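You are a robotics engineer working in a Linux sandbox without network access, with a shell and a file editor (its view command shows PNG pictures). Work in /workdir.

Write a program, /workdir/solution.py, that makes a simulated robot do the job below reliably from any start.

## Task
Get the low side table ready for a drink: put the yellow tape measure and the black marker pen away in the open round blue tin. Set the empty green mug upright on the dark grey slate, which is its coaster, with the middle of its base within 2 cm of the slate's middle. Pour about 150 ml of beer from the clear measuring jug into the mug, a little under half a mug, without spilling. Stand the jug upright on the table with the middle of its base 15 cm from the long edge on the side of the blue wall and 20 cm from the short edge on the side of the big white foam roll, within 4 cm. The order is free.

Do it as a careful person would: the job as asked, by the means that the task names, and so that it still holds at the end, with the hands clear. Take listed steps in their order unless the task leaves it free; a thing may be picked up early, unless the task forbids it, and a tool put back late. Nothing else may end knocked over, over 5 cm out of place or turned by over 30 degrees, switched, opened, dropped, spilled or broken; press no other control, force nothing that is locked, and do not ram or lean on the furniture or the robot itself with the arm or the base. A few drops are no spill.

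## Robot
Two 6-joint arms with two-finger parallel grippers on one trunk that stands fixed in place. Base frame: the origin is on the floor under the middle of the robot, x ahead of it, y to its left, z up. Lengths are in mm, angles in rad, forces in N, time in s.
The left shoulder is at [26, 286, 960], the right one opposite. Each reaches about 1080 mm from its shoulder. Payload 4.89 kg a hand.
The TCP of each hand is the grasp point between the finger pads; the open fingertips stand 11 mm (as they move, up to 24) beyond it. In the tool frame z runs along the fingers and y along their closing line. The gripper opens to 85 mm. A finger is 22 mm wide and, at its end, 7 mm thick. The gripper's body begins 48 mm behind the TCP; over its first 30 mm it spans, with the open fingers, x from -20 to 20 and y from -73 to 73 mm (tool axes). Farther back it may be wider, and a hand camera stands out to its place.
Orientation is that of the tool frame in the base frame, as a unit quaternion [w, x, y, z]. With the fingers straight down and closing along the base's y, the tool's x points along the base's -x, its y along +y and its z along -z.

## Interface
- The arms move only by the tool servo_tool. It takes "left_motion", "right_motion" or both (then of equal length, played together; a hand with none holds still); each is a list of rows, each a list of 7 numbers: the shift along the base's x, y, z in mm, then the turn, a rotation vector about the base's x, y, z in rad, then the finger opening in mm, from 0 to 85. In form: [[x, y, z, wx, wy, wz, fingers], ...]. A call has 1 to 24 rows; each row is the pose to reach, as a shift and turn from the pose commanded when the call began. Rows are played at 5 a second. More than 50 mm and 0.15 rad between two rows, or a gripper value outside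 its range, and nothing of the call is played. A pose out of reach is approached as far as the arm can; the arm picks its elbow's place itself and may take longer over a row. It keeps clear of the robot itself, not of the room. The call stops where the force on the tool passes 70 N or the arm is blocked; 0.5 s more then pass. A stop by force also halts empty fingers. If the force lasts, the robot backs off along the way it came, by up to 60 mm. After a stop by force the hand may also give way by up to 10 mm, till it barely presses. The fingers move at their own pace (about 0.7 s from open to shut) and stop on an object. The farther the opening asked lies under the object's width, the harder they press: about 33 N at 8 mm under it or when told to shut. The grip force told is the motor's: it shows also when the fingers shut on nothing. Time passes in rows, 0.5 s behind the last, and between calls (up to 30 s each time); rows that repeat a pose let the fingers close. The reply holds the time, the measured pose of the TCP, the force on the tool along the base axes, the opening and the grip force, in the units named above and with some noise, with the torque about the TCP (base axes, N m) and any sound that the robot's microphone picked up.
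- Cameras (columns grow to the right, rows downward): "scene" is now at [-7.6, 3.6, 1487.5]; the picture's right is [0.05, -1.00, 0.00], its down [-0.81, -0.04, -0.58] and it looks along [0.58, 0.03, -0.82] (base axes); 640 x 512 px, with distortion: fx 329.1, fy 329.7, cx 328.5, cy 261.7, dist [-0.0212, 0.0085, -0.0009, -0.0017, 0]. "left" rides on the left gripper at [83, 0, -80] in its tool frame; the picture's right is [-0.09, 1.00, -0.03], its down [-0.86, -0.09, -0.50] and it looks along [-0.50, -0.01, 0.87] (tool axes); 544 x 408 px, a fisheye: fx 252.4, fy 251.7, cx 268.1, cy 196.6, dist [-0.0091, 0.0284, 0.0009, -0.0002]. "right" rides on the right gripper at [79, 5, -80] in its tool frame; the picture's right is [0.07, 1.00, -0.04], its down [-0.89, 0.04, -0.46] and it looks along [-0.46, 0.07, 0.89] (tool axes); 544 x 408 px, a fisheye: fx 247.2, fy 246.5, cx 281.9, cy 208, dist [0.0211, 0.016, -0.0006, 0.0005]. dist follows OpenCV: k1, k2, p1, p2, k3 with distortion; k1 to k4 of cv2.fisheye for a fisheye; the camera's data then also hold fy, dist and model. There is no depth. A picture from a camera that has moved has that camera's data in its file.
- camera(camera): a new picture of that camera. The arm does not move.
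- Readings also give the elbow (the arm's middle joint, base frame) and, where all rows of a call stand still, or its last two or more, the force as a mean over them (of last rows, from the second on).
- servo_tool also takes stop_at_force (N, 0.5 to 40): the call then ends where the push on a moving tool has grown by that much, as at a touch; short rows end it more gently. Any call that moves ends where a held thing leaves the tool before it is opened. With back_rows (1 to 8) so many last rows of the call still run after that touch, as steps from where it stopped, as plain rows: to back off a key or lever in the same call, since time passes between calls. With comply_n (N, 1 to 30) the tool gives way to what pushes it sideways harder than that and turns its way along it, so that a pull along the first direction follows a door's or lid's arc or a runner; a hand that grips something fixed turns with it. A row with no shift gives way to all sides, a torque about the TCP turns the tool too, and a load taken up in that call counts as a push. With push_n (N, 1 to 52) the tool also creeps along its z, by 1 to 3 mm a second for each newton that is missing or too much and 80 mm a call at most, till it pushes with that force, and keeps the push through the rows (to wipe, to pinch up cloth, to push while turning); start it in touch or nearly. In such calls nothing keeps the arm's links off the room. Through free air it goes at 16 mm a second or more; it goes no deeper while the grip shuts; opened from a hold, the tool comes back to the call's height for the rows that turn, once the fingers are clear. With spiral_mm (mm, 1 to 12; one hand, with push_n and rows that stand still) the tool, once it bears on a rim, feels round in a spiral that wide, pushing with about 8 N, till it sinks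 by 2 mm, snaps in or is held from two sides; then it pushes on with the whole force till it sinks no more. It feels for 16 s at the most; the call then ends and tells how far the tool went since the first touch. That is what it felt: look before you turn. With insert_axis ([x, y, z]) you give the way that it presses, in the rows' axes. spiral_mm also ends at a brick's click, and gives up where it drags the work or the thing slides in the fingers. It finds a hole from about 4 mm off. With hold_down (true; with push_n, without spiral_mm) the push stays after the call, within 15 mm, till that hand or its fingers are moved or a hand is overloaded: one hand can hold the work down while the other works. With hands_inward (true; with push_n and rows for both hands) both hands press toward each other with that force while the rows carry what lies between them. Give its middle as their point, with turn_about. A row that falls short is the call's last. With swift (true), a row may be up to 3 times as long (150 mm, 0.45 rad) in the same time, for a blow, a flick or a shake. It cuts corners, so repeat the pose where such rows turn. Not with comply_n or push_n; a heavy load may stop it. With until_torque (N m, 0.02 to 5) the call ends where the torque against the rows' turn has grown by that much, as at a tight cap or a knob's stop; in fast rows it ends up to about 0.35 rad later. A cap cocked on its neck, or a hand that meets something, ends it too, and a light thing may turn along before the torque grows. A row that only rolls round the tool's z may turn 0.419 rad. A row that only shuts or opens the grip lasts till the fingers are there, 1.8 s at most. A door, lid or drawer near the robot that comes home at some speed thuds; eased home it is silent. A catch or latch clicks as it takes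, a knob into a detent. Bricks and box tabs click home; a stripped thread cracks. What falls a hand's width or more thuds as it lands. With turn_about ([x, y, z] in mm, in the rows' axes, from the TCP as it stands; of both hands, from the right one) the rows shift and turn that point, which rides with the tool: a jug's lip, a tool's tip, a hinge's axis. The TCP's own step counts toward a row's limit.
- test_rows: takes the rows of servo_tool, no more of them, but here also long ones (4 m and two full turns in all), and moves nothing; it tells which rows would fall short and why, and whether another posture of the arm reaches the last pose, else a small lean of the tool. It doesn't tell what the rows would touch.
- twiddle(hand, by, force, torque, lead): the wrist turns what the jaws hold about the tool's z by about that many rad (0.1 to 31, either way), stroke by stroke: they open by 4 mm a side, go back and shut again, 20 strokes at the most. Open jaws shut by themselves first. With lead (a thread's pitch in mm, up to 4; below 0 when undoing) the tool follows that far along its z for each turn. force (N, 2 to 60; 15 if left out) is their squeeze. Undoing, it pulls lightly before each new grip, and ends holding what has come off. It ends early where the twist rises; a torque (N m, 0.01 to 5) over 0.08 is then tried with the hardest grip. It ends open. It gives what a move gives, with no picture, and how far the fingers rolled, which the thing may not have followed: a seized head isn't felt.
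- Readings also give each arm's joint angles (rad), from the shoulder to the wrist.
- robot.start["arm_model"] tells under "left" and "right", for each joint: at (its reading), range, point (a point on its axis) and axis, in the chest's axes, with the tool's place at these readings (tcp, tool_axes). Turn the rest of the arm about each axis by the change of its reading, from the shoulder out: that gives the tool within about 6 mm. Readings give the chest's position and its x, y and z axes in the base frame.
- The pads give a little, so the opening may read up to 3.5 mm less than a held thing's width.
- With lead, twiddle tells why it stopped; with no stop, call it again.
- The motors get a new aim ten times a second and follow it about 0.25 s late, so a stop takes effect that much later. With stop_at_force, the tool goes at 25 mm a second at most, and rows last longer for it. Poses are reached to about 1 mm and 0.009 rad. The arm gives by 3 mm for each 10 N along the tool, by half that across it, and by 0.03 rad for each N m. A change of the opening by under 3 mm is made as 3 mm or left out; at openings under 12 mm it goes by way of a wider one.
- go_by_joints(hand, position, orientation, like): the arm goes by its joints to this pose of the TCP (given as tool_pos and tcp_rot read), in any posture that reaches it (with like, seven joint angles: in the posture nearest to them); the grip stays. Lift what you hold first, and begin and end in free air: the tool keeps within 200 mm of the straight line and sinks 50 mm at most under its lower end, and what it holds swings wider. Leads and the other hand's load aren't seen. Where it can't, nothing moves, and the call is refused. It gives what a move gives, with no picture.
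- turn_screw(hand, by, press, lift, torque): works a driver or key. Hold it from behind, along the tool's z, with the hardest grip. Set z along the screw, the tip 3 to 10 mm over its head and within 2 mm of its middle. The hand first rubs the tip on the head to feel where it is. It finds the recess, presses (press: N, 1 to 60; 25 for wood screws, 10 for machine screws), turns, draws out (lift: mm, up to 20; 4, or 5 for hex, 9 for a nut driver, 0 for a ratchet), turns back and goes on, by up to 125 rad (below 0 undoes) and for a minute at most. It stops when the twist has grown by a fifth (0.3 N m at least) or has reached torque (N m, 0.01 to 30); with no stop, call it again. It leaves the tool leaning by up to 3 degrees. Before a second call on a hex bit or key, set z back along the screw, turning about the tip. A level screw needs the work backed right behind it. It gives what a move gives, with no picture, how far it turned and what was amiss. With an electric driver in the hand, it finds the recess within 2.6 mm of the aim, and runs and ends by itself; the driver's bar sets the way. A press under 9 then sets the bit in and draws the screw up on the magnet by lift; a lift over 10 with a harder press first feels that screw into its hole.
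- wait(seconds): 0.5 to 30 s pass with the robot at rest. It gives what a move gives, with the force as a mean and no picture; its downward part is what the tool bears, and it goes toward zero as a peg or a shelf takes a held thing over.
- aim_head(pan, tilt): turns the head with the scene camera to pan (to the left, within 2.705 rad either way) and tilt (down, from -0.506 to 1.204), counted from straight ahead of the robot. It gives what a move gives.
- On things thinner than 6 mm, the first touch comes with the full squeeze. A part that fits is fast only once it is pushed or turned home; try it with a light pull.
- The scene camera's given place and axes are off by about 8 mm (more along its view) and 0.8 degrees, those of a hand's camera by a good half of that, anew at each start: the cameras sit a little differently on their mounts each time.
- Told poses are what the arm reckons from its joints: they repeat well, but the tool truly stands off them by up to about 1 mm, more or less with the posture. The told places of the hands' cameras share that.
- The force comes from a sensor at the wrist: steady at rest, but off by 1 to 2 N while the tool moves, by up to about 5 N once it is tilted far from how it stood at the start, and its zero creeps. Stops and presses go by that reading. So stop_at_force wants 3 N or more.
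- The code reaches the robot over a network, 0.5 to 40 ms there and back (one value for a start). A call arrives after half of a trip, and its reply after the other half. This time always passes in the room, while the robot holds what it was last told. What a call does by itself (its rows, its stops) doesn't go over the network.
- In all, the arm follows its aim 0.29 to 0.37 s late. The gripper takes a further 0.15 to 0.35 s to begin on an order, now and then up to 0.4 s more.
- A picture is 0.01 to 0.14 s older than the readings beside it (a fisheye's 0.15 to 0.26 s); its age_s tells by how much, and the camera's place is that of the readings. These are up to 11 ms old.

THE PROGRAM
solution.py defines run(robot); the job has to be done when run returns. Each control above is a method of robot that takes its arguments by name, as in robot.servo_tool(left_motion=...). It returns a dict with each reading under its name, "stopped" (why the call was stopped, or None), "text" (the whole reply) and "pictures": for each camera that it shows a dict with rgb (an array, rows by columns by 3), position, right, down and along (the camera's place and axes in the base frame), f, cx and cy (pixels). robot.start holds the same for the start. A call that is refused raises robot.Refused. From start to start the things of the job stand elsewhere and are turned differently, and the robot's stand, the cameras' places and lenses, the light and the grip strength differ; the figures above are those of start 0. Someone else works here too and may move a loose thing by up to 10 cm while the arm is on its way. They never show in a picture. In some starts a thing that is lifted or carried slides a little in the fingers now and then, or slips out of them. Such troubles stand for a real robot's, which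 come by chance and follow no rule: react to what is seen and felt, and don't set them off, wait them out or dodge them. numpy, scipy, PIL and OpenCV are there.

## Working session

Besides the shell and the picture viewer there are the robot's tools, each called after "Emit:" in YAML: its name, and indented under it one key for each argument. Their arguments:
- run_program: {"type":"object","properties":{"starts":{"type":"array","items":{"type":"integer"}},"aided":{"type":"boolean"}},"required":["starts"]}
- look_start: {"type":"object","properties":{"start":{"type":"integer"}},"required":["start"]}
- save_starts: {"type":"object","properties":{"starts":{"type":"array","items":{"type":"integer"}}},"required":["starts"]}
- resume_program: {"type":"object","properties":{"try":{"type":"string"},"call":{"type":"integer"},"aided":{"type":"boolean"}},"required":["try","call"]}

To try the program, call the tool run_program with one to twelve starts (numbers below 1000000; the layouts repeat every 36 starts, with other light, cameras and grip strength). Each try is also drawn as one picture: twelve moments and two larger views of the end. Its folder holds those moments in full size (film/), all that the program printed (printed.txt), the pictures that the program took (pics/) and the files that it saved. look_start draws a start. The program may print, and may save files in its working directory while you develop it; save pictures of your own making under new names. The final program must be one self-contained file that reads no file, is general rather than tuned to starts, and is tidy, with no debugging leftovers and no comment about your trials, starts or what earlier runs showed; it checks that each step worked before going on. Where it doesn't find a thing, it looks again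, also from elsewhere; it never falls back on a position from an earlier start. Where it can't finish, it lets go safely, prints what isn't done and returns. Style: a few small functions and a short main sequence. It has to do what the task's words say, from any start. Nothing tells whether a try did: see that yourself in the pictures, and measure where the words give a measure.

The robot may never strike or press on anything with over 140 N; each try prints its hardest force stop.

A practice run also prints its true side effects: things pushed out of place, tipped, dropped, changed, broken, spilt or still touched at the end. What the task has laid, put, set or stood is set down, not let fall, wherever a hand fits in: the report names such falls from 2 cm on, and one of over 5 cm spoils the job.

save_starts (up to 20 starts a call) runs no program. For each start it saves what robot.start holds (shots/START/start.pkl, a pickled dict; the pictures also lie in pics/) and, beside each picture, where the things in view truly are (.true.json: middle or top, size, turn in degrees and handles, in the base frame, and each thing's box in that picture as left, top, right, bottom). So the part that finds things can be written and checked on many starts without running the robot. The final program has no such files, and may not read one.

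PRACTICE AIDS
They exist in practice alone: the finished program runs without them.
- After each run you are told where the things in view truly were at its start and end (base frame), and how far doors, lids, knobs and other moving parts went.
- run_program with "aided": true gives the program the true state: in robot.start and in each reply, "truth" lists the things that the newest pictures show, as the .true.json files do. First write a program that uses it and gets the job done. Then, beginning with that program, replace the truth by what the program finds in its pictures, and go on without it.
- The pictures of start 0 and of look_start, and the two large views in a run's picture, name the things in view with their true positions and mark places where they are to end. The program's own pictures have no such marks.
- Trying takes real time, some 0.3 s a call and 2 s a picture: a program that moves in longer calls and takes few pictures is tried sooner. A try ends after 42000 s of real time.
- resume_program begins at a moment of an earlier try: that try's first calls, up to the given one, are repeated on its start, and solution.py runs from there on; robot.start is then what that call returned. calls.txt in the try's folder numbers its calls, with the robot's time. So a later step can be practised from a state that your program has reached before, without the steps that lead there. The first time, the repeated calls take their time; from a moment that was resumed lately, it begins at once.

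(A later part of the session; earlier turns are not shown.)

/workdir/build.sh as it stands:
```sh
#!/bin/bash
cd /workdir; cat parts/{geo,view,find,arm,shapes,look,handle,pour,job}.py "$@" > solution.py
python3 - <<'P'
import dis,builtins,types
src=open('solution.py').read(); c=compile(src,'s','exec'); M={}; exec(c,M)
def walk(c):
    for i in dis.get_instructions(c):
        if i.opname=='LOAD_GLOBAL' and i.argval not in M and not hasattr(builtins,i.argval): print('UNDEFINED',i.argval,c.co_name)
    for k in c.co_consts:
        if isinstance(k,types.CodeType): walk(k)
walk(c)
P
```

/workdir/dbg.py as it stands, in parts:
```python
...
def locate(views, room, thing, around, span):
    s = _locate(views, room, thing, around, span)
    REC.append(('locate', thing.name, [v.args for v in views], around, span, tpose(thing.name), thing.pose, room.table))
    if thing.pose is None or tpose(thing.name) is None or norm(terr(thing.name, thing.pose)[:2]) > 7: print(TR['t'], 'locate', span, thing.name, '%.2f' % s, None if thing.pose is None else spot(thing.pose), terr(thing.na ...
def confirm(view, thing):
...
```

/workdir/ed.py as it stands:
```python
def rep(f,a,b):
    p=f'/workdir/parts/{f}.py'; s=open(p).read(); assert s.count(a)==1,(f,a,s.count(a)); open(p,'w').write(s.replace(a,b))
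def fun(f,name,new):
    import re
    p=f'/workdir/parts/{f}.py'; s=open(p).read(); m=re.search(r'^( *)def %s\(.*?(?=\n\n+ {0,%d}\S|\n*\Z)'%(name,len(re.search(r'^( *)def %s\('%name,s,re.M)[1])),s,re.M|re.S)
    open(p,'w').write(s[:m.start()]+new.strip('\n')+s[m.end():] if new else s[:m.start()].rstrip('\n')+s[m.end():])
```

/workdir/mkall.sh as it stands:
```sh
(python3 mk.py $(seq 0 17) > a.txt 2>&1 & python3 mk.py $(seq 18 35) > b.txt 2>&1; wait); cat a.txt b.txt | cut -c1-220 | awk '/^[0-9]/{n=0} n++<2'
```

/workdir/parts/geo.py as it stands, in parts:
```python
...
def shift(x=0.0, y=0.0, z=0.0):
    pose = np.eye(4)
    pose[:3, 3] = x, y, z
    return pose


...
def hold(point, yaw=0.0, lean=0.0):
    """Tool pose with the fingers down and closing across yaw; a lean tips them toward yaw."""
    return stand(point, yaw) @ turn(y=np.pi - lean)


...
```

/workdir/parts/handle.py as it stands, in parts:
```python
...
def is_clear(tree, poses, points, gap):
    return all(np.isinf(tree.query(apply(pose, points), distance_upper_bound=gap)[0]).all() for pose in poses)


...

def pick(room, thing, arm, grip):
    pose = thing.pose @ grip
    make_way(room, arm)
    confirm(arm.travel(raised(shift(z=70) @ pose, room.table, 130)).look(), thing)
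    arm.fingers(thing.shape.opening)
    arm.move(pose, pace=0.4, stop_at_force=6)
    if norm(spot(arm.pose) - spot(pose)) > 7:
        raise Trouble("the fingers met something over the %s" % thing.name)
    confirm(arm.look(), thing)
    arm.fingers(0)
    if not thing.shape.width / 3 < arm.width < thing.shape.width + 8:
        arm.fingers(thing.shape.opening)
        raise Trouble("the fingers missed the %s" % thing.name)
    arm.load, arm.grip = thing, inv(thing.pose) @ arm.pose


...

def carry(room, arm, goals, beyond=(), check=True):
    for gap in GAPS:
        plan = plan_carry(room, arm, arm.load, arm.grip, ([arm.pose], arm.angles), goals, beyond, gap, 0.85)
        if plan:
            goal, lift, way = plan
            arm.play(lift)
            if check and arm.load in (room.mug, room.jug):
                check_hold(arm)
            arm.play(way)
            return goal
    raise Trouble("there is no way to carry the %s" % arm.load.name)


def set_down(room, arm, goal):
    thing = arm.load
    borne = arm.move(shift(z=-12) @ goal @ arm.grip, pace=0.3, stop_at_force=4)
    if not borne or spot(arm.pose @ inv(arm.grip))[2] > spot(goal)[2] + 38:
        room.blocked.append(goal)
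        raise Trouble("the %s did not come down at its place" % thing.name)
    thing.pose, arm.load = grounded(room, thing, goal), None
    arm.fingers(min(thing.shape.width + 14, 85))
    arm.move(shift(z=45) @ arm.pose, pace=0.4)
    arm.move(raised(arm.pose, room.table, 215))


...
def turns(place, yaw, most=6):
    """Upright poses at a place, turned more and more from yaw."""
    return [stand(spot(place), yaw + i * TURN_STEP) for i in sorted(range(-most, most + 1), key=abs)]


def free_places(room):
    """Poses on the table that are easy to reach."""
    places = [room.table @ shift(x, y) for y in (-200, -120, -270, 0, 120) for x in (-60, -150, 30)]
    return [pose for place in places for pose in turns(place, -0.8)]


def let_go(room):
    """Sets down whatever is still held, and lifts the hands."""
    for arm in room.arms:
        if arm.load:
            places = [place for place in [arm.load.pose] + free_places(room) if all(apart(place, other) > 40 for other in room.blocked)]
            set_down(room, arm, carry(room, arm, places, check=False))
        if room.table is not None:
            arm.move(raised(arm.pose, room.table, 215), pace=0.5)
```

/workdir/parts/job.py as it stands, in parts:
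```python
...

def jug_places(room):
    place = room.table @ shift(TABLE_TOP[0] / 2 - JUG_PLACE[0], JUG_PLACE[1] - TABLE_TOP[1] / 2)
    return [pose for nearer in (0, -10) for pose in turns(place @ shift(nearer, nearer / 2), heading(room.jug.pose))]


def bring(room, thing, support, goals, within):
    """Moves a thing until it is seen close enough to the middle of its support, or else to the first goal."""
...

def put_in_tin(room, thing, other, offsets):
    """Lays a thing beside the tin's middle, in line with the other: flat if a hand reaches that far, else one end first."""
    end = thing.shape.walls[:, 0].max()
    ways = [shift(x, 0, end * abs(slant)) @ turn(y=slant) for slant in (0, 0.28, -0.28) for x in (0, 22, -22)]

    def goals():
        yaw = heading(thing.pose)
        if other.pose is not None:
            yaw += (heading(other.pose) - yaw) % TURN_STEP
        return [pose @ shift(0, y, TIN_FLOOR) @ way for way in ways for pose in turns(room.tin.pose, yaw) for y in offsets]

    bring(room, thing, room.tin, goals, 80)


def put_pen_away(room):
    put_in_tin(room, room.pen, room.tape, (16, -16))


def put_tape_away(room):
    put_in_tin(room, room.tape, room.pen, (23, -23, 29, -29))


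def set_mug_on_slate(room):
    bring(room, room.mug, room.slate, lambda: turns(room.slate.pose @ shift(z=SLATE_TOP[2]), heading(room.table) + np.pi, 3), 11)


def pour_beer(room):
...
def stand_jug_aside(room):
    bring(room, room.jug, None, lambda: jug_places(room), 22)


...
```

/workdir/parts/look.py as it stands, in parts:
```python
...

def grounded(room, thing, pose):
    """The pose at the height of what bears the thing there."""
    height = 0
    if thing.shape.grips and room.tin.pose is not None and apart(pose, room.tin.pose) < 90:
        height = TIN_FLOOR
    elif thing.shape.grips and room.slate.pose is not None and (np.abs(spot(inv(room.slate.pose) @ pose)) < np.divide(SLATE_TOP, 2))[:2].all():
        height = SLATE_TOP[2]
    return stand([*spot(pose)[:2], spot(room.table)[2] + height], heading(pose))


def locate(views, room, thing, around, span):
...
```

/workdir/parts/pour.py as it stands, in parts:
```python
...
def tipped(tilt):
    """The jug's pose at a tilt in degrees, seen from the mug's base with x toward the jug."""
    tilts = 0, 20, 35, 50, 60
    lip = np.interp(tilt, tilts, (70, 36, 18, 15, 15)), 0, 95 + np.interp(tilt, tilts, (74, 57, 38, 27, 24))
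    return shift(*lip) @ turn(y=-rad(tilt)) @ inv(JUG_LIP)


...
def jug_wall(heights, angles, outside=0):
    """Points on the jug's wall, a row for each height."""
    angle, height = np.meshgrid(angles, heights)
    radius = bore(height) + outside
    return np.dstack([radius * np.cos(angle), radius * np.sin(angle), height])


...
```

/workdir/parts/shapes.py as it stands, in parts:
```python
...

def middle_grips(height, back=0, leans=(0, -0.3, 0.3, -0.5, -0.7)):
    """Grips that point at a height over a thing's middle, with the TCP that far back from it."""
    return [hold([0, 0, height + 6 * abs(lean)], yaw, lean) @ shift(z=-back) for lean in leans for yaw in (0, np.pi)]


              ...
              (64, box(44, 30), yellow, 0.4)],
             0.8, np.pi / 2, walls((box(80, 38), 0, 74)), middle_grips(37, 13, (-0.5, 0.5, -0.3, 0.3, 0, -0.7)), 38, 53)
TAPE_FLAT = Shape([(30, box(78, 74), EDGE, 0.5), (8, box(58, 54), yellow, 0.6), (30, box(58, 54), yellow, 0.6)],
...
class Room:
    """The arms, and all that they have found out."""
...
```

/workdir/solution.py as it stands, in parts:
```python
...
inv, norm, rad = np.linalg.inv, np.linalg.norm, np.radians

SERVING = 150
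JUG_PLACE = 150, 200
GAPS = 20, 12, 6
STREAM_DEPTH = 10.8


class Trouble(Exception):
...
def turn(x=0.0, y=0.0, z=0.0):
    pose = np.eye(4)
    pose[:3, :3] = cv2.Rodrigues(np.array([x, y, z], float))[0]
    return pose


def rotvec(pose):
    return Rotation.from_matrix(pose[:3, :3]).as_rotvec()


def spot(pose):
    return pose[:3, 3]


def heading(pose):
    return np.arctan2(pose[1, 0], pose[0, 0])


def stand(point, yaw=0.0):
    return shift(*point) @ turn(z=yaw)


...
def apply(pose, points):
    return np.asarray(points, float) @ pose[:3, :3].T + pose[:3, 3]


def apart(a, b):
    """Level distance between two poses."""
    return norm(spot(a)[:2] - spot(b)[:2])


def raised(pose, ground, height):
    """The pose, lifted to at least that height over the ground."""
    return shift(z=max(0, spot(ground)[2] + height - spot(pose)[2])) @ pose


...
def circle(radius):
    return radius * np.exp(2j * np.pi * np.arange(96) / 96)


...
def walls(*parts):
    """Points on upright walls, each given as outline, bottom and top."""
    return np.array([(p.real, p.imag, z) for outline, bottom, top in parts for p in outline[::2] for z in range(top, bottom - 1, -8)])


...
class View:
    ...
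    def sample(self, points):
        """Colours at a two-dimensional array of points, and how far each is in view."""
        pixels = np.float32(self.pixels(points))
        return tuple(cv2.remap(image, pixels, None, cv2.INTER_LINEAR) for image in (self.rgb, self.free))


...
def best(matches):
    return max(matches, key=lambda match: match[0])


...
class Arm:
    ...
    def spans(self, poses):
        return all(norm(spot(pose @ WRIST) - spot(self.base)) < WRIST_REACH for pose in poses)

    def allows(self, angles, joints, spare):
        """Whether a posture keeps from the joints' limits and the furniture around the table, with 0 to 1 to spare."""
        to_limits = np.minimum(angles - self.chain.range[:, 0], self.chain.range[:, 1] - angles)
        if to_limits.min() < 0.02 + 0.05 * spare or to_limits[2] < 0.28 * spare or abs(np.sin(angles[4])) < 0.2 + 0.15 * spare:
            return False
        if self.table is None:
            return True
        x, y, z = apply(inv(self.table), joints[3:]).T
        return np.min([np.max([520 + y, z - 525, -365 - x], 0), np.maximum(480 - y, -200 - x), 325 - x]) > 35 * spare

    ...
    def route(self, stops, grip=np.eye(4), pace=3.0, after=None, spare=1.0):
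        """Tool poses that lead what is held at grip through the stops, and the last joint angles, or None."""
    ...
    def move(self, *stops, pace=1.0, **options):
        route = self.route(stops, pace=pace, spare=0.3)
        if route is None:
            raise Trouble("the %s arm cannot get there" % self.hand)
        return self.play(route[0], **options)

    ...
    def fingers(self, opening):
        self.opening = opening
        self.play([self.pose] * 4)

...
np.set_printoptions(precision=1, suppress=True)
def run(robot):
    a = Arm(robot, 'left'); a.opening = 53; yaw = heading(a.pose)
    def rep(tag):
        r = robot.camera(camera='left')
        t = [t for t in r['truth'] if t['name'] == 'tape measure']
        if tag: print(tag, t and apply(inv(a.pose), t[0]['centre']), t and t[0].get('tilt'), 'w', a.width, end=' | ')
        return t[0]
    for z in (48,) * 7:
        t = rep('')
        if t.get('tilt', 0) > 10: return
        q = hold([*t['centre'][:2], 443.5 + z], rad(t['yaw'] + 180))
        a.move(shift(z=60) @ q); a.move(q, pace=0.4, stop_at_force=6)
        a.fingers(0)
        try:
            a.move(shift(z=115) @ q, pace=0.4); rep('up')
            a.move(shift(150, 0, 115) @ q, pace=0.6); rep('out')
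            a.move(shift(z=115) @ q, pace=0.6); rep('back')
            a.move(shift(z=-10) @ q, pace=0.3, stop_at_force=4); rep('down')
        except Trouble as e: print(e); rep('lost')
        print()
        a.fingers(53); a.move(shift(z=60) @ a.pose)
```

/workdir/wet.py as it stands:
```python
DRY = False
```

```bash
cd /workdir && python3 - <<'P'
from ed import *
rep('shapes','(-0.5, 0.5, -0.3, 0.3, 0, -0.7)','(0, -0.3, 0.3, -0.42, -0.55, -0.7, -0.85)')
rep('job','def put_in_tin(room, thing, other, offsets):','def put_in_tin(room, thing, other, offsets, slants):')
rep('job','for slant in (0, 0.28, -0.28)','for slant in slants')
rep('job','(16, -16))','(16, -16), (0, 0.28, -0.28))')
rep('job','(23, -23, 29, -29))','(23, -23, 29, -29), (0, 0.1, -0.1))')
P
time bash mkall.sh
```

```text
0 4s cpu, sim 353s mug:r0 mar:l0 tap:l17 gap 12 11 s0 jug:r4 h-25
1 9s cpu, sim 341s mug:r0 mar:l0 tap:l0 gap 12 12 s0 jug:r4 h-75
2 9s cpu, sim 336s mug:r0 mar:l0 tap:r17 gap 12 13 s6 jug:r4 h-25
3 5s cpu, sim 351s mug:r0 mar:l0 tap:l0 gap 12 12 s0 jug:r4 h-15
4 5s cpu, sim 350s mug:r0 mar:l0 tap:l0 gap 12 12 s0 jug:r4 h-25
5 5s cpu, sim 339s mug:r0 mar:l0 tap:l0 gap 12 12 s0 jug:r4 h-25
6 8s cpu, sim 351s mug:r0 mar:l0 tap:l0 gap 12 12 s0 jug:r4 h-15
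7 8s cpu, sim 353s mug:r0 mar:l0 tap:l0 gap 12 12 s0 jug:r4 h-15
8 5s cpu, sim 359s mug:r0 mar:l17 tap:l0 gap 12 13 s6 jug:r15 jug:r4 h-15
9 9s cpu, sim 337s mug:r0 mar:l0 tap:l0 gap 12 12 s0 jug:r4 h-25
10 6s cpu, sim 373s mug:r0 mar:l17 tap:l0 gap 12 12 s0 jug:r4 jug:r4 h-15
11 9s cpu, sim 348s mug:r0 mar:l0 tap:l0 gap 12 12 s0 jug:r4 h-15
12 5s cpu, sim 367s mug:r0 mar:l0 tap:l0 gap 12 12 s0 jug:r4 h-75
13 6s cpu, sim 380s mug:r0 mar:l0 tap:l0 gap 12 12 s0 jug:r4 h-75
14 6s cpu, sim 373s mug:r0 mar:l0 tap:l0 gap 12 12 s0 jug:r4 h-25
15 8s cpu, sim 355s mug:r0 mar:l0 tap:l0 gap 12 12 s0 jug:r4 h-15
16 5s cpu, sim 337s mug:r0 mar:l0 tap:l0 gap 12 12 s0 jug:r4 h-15
17 7s cpu, sim 342s mug:r0 mar:l0 tap:l17 gap 12 11 s0 jug:r4 h-75
18 4s cpu, sim 374s mug:r0 mar:l0 tap:l17 gap 12 11 s0 jug:r4 jug:r4 h-15
19 8s cpu, sim 335s mug:r0 mar:l0 tap:l0 gap 12 12 s0 jug:r4 h-15
20 8s cpu, sim 350s mug:r0 mar:l0 tap:l0 gap 12 12 s0 jug:r4 h-15
21 7s cpu, sim 330s mug:r0 mar:l0 tap:l0 gap 12 12 s0 jug:r4 h-25
22 6s cpu, sim 352s mug:r0 mar:l0 tap:l17 gap 12 11 s0 jug:r4 h-25
23 5s cpu, sim 352s mug:r0 mar:l0 tap:l17 gap 12 11 s0 jug:r4 h-15
24 7s cpu, sim 357s mug:r0 mar:l0 tap:l0 gap 12 12 s0 jug:r4 h-25
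25 8s cpu, sim 350s mug:r0 mar:l0 tap:l0 gap 12 12 s0 jug:r4 h-15
26 3s cpu, sim 353s mug:r0 mar:l0 tap:l0 gap 12 12 s0 jug:r4 h-25
27 7s cpu, sim 337s mug:r0 mar:l0 tap:l0 gap 12 12 s0 jug:r4 h-25
28 6s cpu, sim 336s mug:r0 mar:l0 tap:l0 gap 12 12 s0 jug:r4 h-15
29 7s cpu, sim 394s mug:r0 mar:l0 tap:l0 gap 12 12 s0 jug:r4 h-15
30 9s cpu, sim 388s mug:r0 mar:l0 tap:l0 gap 12 12 s0 jug:r4 jug:r4 h-15
31 7s cpu, sim 363s mug:r0 mar:l0 tap:l0 gap 12 12 s0 jug:r4 h-25
32 7s cpu, sim 349s mug:r0 mar:l0 tap:l0 gap 12 12 s0 jug:r4 h-25
33 5s cpu, sim 350s mug:r0 mar:r17 tap:r17 gap 12 7 s6 jug:r4 h-15
34 7s cpu, sim 361s mug:l0 mar:l0 tap:l0 gap 12 12 s0 jug:r4 jug:r4 h-25
35 9s cpu, sim 351s mug:r0 mar:l0 tap:l0 gap 12 12 s0 jug:r4 h-15
real	2m1.259s
user	3m59.261s
sys	0m0.210s
```

```bash
cd /workdir && cp -r parts parts_bak19 && python3 - <<'P'
from ed import *
fun('shapes','middle_grips','''
def middle_grips(height, back=0):
    """Grips that point at a height over a thing's middle, with the TCP that far back from it."""
    return [hold([0, 0, height + 6 * abs(lean)], yaw, lean) @ shift(z=-back)
            for lean in (0, -0.3, 0.3, -0.5, -0.7) for yaw in (0, np.pi)]
''')
rep('shapes','middle_grips(37, 13, (0, -0.3, 0.3, -0.42, -0.55, -0.7, -0.85))','middle_grips(37, 12)')
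P
./build.sh; awk 'length>120 {print FILENAME":"FNR": "$0}' parts/*.py
```

```text
parts/arm.py:64:         if to_limits.min() < 0.02 + 0.05 * spare or to_limits[2] < 0.28 * spare or abs(np.sin(angles[4])) < 0.2 + 0.15 * spare:
parts/arm.py:99:             rows = [[*spot(pose) - spot(self.pose), *rotvec(pose @ inv(self.pose)), self.opening] for pose in poses[:24]]
parts/arm.py:117:         return [pose] if self.table is None else [raised(self.pose, self.table, 215), raised(pose, self.table, 215), pose]
parts/geo.py:98:     return np.concatenate([np.linspace(a, b, int(abs(b - a) / 2) + 1, endpoint=False) for a, b in zip(corners, corners[1:])])
parts/geo.py:103:     return np.array([(p.real, p.imag, z) for outline, bottom, top in parts for p in outline[::2] for z in range(top, bottom - 1, -8)])
parts/geo.py:110:     link = [(20, inner - 2, tip - 38), (16, inner + 30, tip - 42), (16, 68 + width / 14, -63), (20, 4, -68), (20, 60, -78)]
parts/handle.py:6:     others = [apply(thing.pose, thing.shape.walls) for thing in room.things if thing is not moved and thing.pose is not None]
parts/handle.py:20:         if not (arm.spans(ends) and is_clear(tree, ends, points, gap * spare) and arm.route(ends, after=held, spare=spare)):
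parts/handle.py:24:             turning = [] if corner is None else [shift(*spot(raised(corner, room.table, height)) - spot(end)) @ end for end in (first, last)]
parts/handle.py:127:             places = [place for place in [arm.load.pose] + free_places(room) if all(apart(place, other) > 40 for other in room.blocked)]
parts/job.py:22:     """Lays a thing beside the tin's middle, in line with the other: flat if a hand reaches that far, else one end first."""
parts/job.py:30:         return [pose @ shift(0, y, TIN_FLOOR) @ way for way in ways for pose in turns(room.tin.pose, yaw) for y in offsets]
parts/job.py:44:     bring(room, room.mug, room.slate, lambda: turns(room.slate.pose @ shift(z=SLATE_TOP[2]), heading(room.table) + np.pi, 3), 11)
parts/look.py:37:     elif thing.shape.grips and room.slate.pose is not None and (np.abs(spot(inv(room.slate.pose) @ pose)) < np.divide(SLATE_TOP, 2))[:2].all():
parts/pour.py:18:         shore = np.clip(((145 - heights) * np.cos(rad(tilt)) + STREAM_DEPTH) / np.sin(rad(tilt)) - 71, -radii, radii) / radii
parts/pour.py:34:     rgb, free = view.sample(apply(jug, jug_wall(heights, np.arctan2(-camera[1], -camera[0]) + np.linspace(-0.9, 0.9, 60))))
parts/pour.py:69:             total = total + weight * (marks if points is scale else real * np.cos(along) + imaginary * np.sin(along)).mean(1)
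parts/pour.py:92:     return [stand(spot(room.mug.pose), heading(room.table) + rad(side)) @ tipped(0) for side in (-15, 0, -25, -75, -60, -35, -90, 15)]
parts/pour.py:96:     """Tips the jug steadily from the first tilt to the last, making up for slides, and quickly back against dribbling."""
parts/shapes.py:72:             0.5, np.pi, walls((circle(52), 0, 56), (circle(57), 60, 120), (JUG_RIM, 125, 145), (box(40, 20) + 82, 30, 140)),
parts/view.py:42:     features = [sift.detectAndCompute(contrast.apply(np.uint8(16 * np.sqrt(0.99 * view.rgb.mean(2)))), np.uint8(view.free))
parts/view.py:46:         matches = [best for best, second in cv2.BFMatcher().knnMatch(marks_a, marks_b, k=2) if best.distance < 0.75 * second.distance]
```

```bash
cd /workdir && cut -c1-200 runs/017_start200/printed.txt; cut -c1-200 runs/017_start402/printed.txt; cut -c1-200 runs/016_start12/printed.txt | tail -32
```

```text
49.7 locate 370 tape measure 1.04 [463.9 326.5 444.5] [-8.2 -1.3  0.5 -0.2]
127.1 PICK mug right lean 0 w 6.5; 147.2 SET [ 0.5 -0.1  4.9] w 5.8
240.1 PICK marker pen left lean 0 w 14.8; 254.7 SET [ 0.4 -0.2  0.5] w 14.8
326.8 PICK tape measure left lean 0 w 38.2; 340.7 SET [0.2 0.2 4.2] w 38.2
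level 48.0 level 50.0 ml 349 dz 2.1
443.4 PICK jug right lean 4 w 4.0; pour_beer: the jug has slipped in the fingers
450.6 SET [ 0.7  0.5 30.8] w 3.2
level 47.75 level 50.5 ml 350 dz 2.1
537.6 PICK jug right lean 4 w 4.0; 543.5 TIP 53.1 68.3 side -25
543.5 slide [-1.8  0.7  0.4] [-0.8 -0.  -1. ] tilt 0.9 0
547.7 slide [0.8 0.8 4.9] [-1.5  1.4 -0.8] tilt 51.7 51
551.8 slide [ 1.1 -1.2  0.8] [-0.1  0.5  1. ] tilt 65.1 65
558.1 slide [-0.1 -1.2 -2.8] [-0.7 -0.2  1.6] tilt 0.5 1
565.8 SET [0.  0.7 0.6] w 3.6
level 30.25 level 30.0 ml 200 dz -1.4
done: set mug on slate
done: put pen away
done: put tape away
done: pour beer
done: stand jug aside
done: make way
48.5 locate 370 tape measure 1.19 [528.4 213.  447.5] [  -6.8   -4.    -1.5 -179.7]
113.5 PICK mug right lean 0 w 6.4; 141.8 SET [-1.1 -0.3  2.4] w 6.1
237.3 PICK marker pen left lean 0 w 14.8; 255.5 SET [-0.1  0.3  0.3] w 14.8
put_tape_away: the tape measure has been moved
372.1 PICK tape measure left lean 0 w 38.0; 385.6 SET [0.1 0.1 0.6] w 38.0
level 52.0 level 47.75 ml 356 dz 0.0
488.5 PICK jug right lean 4 w 3.5; 494.1 TIP 52.8 67.9 side -15
494.1 slide [ -0.   -1.6 -28. ] [-1.7  0.5  1.3] tilt 1.8 2
pour_beer: the jug has slid too far in the fingers
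501.7 SET [-0.1  0.2  6.1] w 3.2
level 49.0 level 49.25 ml 350 dz 2.8
572.2 PICK jug right lean 4 w 3.2; 577.7 TIP 53.1 67.9 side -15
577.7 slide [ 0.3 -1.5  1.7] [-0.7  0.4  0.7] tilt 1.2 0
581.9 slide [-1.2 -1.8  0.6] [-0.2 -0.3  1.4] tilt 53.1 53
585.8 slide [0.4 0.3 0.3] [-0.1  0.6 -0.6] tilt 64.5 64
592.1 slide [2.2 3.5 4.1] [-2.5  2.1 -1.5] tilt 2.9 3
599.8 SET [0.4 0.7 8.3] w 3.2
level 31.75 level 30.75 ml 209 dz 1.4
done: set mug on slate
done: put pen away
done: put tape away
done: pour beer
done: stand jug aside
done: make way
level 40.0 level 41.25 ml 282 dz 0.0
663.6 PICK jug right lean 4 w 4.0; 673.9 TIP 55.4 67.3 side -75
673.9 slide [-1.1 -9.5 -6.1] [ 1.6 -0.9  1.4] tilt 1.9 0
677.9 slide [-0. -0.  0.] [0. 0. 0.] tilt 55.2 52
pour_beer: the jug's scale is not to be seen
pour_beer: the jug did not come down at its place
stand_jug_aside: the jug did not come down at its place
stand_jug_aside: the jug did not come down at its place
stand_jug_aside: the jug did not come down at its place
stand_jug_aside: the jug did not come down at its place
put_pen_away: the jug did not come down at its place
put_pen_away: the jug did not come down at its place
put_pen_away: the jug did not come down at its place
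put_pen_away: the jug did not come down at its place
put_tape_away: the jug did not come down at its place
put_tape_away: the jug did not come down at its place
put_tape_away: the jug did not come down at its place
put_tape_away: the jug did not come down at its place
set_mug_on_slate: the jug did not come down at its place
set_mug_on_slate: the jug did not come down at its place
set_mug_on_slate: the jug did not come down at its place
set_mug_on_slate: the jug did not come down at its place
make_way: the jug did not come down at its place
make_way: the jug did not come down at its place
make_way: the jug did not come down at its place
make_way: the jug did not come down at its place
NOT DONE: set mug on slate
NOT DONE: put pen away
NOT DONE: put tape away
NOT DONE: pour beer
NOT DONE: stand jug aside
NOT DONE: make way
```

```bash
cd /workdir && python3 - <<'P'
from ed import *
rep('geo','''SERVING = 150
JUG_PLACE = 150, 200
GAPS = 20, 12, 6
TURN_STEP = np.pi / 6
STREAM_DEPTH = 10.8
''','''SERVING = 150           # ml
JUG_PLACE = 150, 200    # from the table's far edge (blue wall) and right edge (foam roll)
GAPS = 20, 12, 6        # room to leave around other things, best first
OVERHEAD = 215          # height over the table at which a hand passes over everything
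STREAM_DEPTH = 10.8     # how far the beer stands over the jug's lip when a pour is cut off
TURN_STEP = np.pi / 6
''')
rep('geo','''    return np.concatenate([np.linspace(a, b, int(abs(b - a) / 2) + 1, endpoint=False) for a, b in zip(corners, corners[1:])])''',
'''    sides = zip(corners, corners[1:])
    return np.concatenate([np.linspace(a, b, int(abs(b - a) / 2) + 1, endpoint=False) for a, b in sides])''')
rep('geo','''for outline, bottom, top in parts for p in''','''for outline, bottom, top in parts
                     for p in''')
rep('geo','''(16, 68 + width / 14, -63), (20, 4, -68)''','''(16, 68 + width / 14, -63),
            (20, 4, -68)''')
rep('arm','''        if to_limits.min() < 0.02 + 0.05 * spare or to_limits[2] < 0.28 * spare or abs(np.sin(angles[4])) < 0.2 + 0.15 * spare:''',
'''        wrist_bend = abs(np.sin(angles[4]))
        if to_limits.min() < 0.02 + 0.05 * spare or to_limits[2] < 0.28 * spare or wrist_bend < 0.2 + 0.15 * spare:''')
rep('arm','''            rows = [[*spot(pose) - spot(self.pose), *rotvec(pose @ inv(self.pose)), self.opening] for pose in poses[:24]]''',
'''            rows = [[*spot(to) - spot(self.pose), *rotvec(to @ inv(self.pose)), self.opening] for to in poses[:24]]''')
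rep('arm','''        return [pose] if self.table is None else [raised(self.pose, self.table, 215), raised(pose, self.table, 215), pose]''',
'''        if self.table is None:
            return [pose]
        return [raised(self.pose, self.table, OVERHEAD), raised(pose, self.table, OVERHEAD), pose]''')
rep('handle','''    others = [apply(thing.pose, thing.shape.walls) for thing in room.things if thing is not moved and thing.pose is not None]
    return KDTree(np.concatenate(others + [room.clutter]))''','''    others = [thing for thing in room.things if thing is not moved and thing.pose is not None]
    return KDTree(np.concatenate([apply(thing.pose, thing.shape.walls) for thing in others] + [room.clutter]))''')
rep('handle','''        if not (arm.spans(ends) and is_clear(tree, ends, points, gap * spare) and arm.route(ends, after=held, spare=spare)):''',
'''        fits = arm.spans(ends) and is_clear(tree, ends, points, gap * spare)
        if not (fits and arm.route(ends, after=held, spare=spare)):''')
rep('handle','''            turning = [] if corner is None else [shift(*spot(raised(corner, room.table, height)) - spot(end)) @ end for end in (first, last)]''',
'''            turning = [shift(*spot(raised(corner, room.table, height)) - spot(end)) @ end
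                       for end in (first, last) if corner is not None]''')
rep('handle','''free_places(room) if all(apart(place, other)''','''free_places(room)
                      if all(apart(place, other)''')
rep('handle','''arm.move(raised(arm.pose, room.table, 215))''','''arm.move(raised(arm.pose, room.table, OVERHEAD))''')
rep('handle','''room.table, 215), pace=0.5''','''room.table, OVERHEAD), pace=0.5''')
rep('handle','''def pick(room, thing, arm, grip):
''','''def pick(room, thing, arm, grip):
    """Grips a thing, making sure on the way down that it is still there."""
''')
rep('handle','''def carry(room, arm, goals, beyond=(), check=True):
''','''def carry(room, arm, goals, beyond=(), check=True):
    """Takes the load to over the first goal that suits, and returns that goal."""
''')
rep('handle','''def set_down(room, arm, goal):
''','''def set_down(room, arm, goal):
    """Lowers the load until it is borne, and only then opens the fingers."""
''')
fun('job','put_in_tin','''
def put_in_tin(room, thing, other, offsets, slant):
    """Lays a thing beside the tin's middle, in line with the other: flat if a hand reaches, else one end first."""
    end = thing.shape.walls[:, 0].max()
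    ways = [shift(x, 0, TIN_FLOOR + end * abs(tilt)) @ turn(y=tilt) for tilt in (0, slant, -slant) for x in (0, 22, -22)]

    def goals():
        yaw = heading(thing.pose)
        if other.pose is not None:
            yaw += (heading(other.pose) - yaw) % TURN_STEP
        return [pose @ shift(y=y) @ way for way in ways for pose in turns(room.tin.pose, yaw) for y in offsets]

    bring(room, thing, room.tin, goals, 80)
''')
rep('job','''    ways = [shift(x, 0, TIN_FLOOR + end * abs(tilt)) @ turn(y=tilt) for tilt in (0, slant, -slant) for x in (0, 22, -22)]''',
'''    ways = [shift(x, 0, TIN_FLOOR + end * abs(tilt)) @ turn(y=tilt)
            for tilt in (0, slant, -slant) for x in (0, 22, -22)]''')
rep('job','(16, -16), (0, 0.28, -0.28))','offsets=(16, -16), slant=0.28)')
rep('job','(23, -23, 29, -29), (0, 0.1, -0.1))','offsets=(23, -23, 29, -29), slant=0.1)')
fun('job','set_mug_on_slate','''
def set_mug_on_slate(room):
    bring(room, room.mug, room.slate, lambda: mug_places(room), within=11)
''')
rep('job','goals, 80)','goals, within=80)')
rep('job','jug_places(room), 22)','jug_places(room), within=22)')
rep('job','''def jug_places(room):''','''def mug_places(room):
    return turns(room.slate.pose @ shift(z=SLATE_TOP[2]), heading(room.table) + np.pi, 3)


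def jug_places(room):''')
fun('look','grounded','''
def grounded(room, thing, pose):
    """The pose at the height of what bears the thing there."""
    height, tin, slate = 0, room.tin.pose, room.slate.pose
    if thing.shape.grips and tin is not None and apart(pose, tin) < 90:
        height = TIN_FLOOR
    elif thing.shape.grips and slate is not None and (2 * np.abs(spot(inv(slate) @ pose)) < SLATE_TOP)[:2].all():
        height = SLATE_TOP[2]
    return stand([*spot(pose)[:2], spot(room.table)[2] + height], heading(pose))
''')
rep('pour','''        shore = np.clip(((145 - heights) * np.cos(rad(tilt)) + STREAM_DEPTH) / np.sin(rad(tilt)) - 71, -radii, radii) / radii''',
'''        from_lip = ((145 - heights) * np.cos(rad(tilt)) + STREAM_DEPTH) / np.sin(rad(tilt))
        shore = np.clip((from_lip - 71) / radii, -1, 1)''')
rep('pour','''    rgb, free = view.sample(apply(jug, jug_wall(heights, np.arctan2(-camera[1], -camera[0]) + np.linspace(-0.9, 0.9, 60))))''',
'''    far_side = np.arctan2(-camera[1], -camera[0]) + np.linspace(-0.9, 0.9, 60)
    rgb, free = view.sample(apply(jug, jug_wall(heights, far_side)))''')
rep('pour','''            total = total + weight * (marks if points is scale else real * np.cos(along) + imaginary * np.sin(along)).mean(1)''',
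'''            fit = marks if points is scale else real * np.cos(along) + imaginary * np.sin(along)
            total = total + weight * fit.mean(1)''')
rep('pour','''@ tipped(0) for side in''','''@ tipped(0)
            for side in''')
rep('pour','''Tips the jug steadily from the first tilt to the last, making up for slides, and quickly back against dribbling.''',
'''Tips the jug steadily from the first tilt to the last, making up for slides, and then quickly back.''')
rep('shapes','''            0.5, np.pi, walls((circle(52), 0, 56),''','''            0.5, np.pi,
            walls((circle(52), 0, 56),''')
rep('view','''    features = [sift.detectAndCompute(contrast.apply(np.uint8(16 * np.sqrt(0.99 * view.rgb.mean(2)))), np.uint8(view.free))
                for view in views]
''','''    images = [contrast.apply(np.uint8(16 * np.sqrt(0.99 * view.rgb.mean(2)))) for view in views]
    features = [sift.detectAndCompute(image, np.uint8(view.free)) for image, view in zip(images, views)]
''')
rep('view','''[best for best, second in cv2.BFMatcher().knnMatch(marks_a, marks_b, k=2) if best.distance < 0.75''','''[first for first, second in cv2.BFMatcher().knnMatch(marks_a, marks_b, k=2)
                   if first.distance < 0.75''')
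fun('job','attempt','''
def attempt(room, step, tries=6):
    """Tries a step a few times, letting go safely after each mishap; returns whether it is done."""
    for _ in range(tries):
        try:
            let_go(room)
            step(room)
            return True
        except (Trouble, room.left.robot.Refused) as trouble:
            print("%s: %s" % (step.__name__.replace("_", " "), trouble))
    return False
''')
fun('job','run','''
def run(robot):
    room = Room(robot)
    tidying, serving = (set_mug_on_slate, put_pen_away, put_tape_away), (pour_beer, stand_jug_aside)
    done = {step: attempt(room, step) for step in tidying + serving}
    for step in reversed(tidying):
        done[step] = attempt(room, step, tries=2)
    attempt(room, make_way)
    for step in done:
        print("done:" if done[step] else "NOT DONE:", step.__name__.replace("_", " "))
''')
P
./build.sh; awk 'length>120 {print FILENAME":"FNR": "$0}' parts/*.py; tail -c 200 solution.py; time bash mkall.sh | awk '{$2=$3=$4="";print}' | paste - - | cut -c1-200
```

```text
ed(tidying):
        done[step] = attempt(room, step, tries=2)
    attempt(room, make_way)
    for step in done:
        print("done:" if done[step] else "NOT DONE:", step.__name__.replace("_", " "))
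0    353s mug:r0 mar:l0 tap:l17 gap 12 13 s6 jug:r4 h-25	1    341s mug:r0 mar:l0 tap:l0 gap 12 11 s0 jug:r4 h-75
2    336s mug:r0 mar:l0 tap:r17 gap 12 12 s6 jug:r4 h-25	3    350s mug:r0 mar:l0 tap:l0 gap 12 11 s0 jug:r4 h-15
4    373s mug:r0 mar:l0 tap:l17 gap 12 12 s6 jug:r4 h-25	5    339s mug:r0 mar:l0 tap:l0 gap 12 11 s0 jug:r4 h-25
6    351s mug:r0 mar:l0 tap:l0 gap 12 11 s0 jug:r4 h-15	7    353s mug:r0 mar:l0 tap:l0 gap 12 11 s0 jug:r4 h-15
8    357s mug:r0 mar:l17 tap:l0 gap 12 12 s6 jug:r15 jug:r4 h-15	9    337s mug:r0 mar:l0 tap:l0 gap 12 11 s0 jug:r4 h-25
10    373s mug:r0 mar:l17 tap:l0 gap 12 11 s0 jug:r4 jug:r4 h-15	11    347s mug:r0 mar:l0 tap:l0 gap 12 11 s0 jug:r4 h-15
12    367s mug:r0 mar:l0 tap:l0 gap 12 11 s0 jug:r4 h-75	13    385s mug:r0 mar:l0 tap:l17 gap 12 13 s6 jug:r4 h-75
14    373s mug:r0 mar:l0 tap:l0 gap 12 11 s0 jug:r4 h-25	15    355s mug:r0 mar:l0 tap:l0 gap 12 11 s0 jug:r4 h-15
16    337s mug:r0 mar:l0 tap:l0 gap 12 11 s0 jug:r4 h-15	17    343s mug:r0 mar:l0 tap:l17 gap 12 13 s6 jug:r4 h-75
18    375s mug:r0 mar:l0 tap:l17 gap 12 11 s6 jug:r4 jug:r4 h-15	19    336s mug:r0 mar:l0 tap:l17 gap 12 12 s6 jug:r4 h-15
20    350s mug:r0 mar:l0 tap:l0 gap 12 11 s0 jug:r4 h-15	21    330s mug:r0 mar:l0 tap:l0 gap 12 11 s0 jug:r4 h-25
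22    345s mug:r0 mar:l0 tap:l17 gap 12 13 s6 jug:r4 h-25	23    353s mug:r0 mar:l0 tap:l17 gap 12 13 s6 jug:r4 h-15
24    358s mug:r0 mar:l0 tap:l17 gap 12 12 s6 jug:r4 h-25	25    349s mug:r0 mar:l0 tap:l0 gap 12 11 s0 jug:r4 h-15
26    363s mug:r0 mar:l0 tap:l17 gap 12 12 s6 jug:r4 h-25	27    337s mug:r0 mar:l0 tap:l0 gap 12 11 s0 jug:r4 h-25
28    336s mug:r0 mar:l0 tap:l0 gap 12 11 s0 jug:r4 h-15	29    397s mug:r0 mar:l0 tap:l17 gap 12 13 s6 jug:r4 h-15
30    387s mug:r0 mar:l0 tap:l0 gap 12 11 s0 jug:r4 jug:r4 h-15	31    365s mug:r0 mar:l0 tap:l17 gap 12 12 s6 jug:r4 h-25
32    348s mug:r0 mar:l0 tap:l0 gap 12 11 s0 jug:r4 h-25	33    350s mug:r0 mar:r17 tap:r17 gap 12 7 s6 jug:r4 h-15
34    361s mug:l0 mar:l0 tap:l0 gap 12 11 s0 jug:r4 jug:r4 h-25	35    350s mug:r0 mar:l0 tap:l0 gap 12 11 s0 jug:r4 h-15
real	1m58.461s
user	3m52.059s
sys	0m0.151s
```

```bash
cd /workdir && sed -i 's/if thing.pose is None or tpose(thing.name) is None or norm/if thing.pose is None or tpose(thing.name) is not None and norm/' dbg.py && ./build.sh dbg.py wet.py
```

```text
(no output)
```

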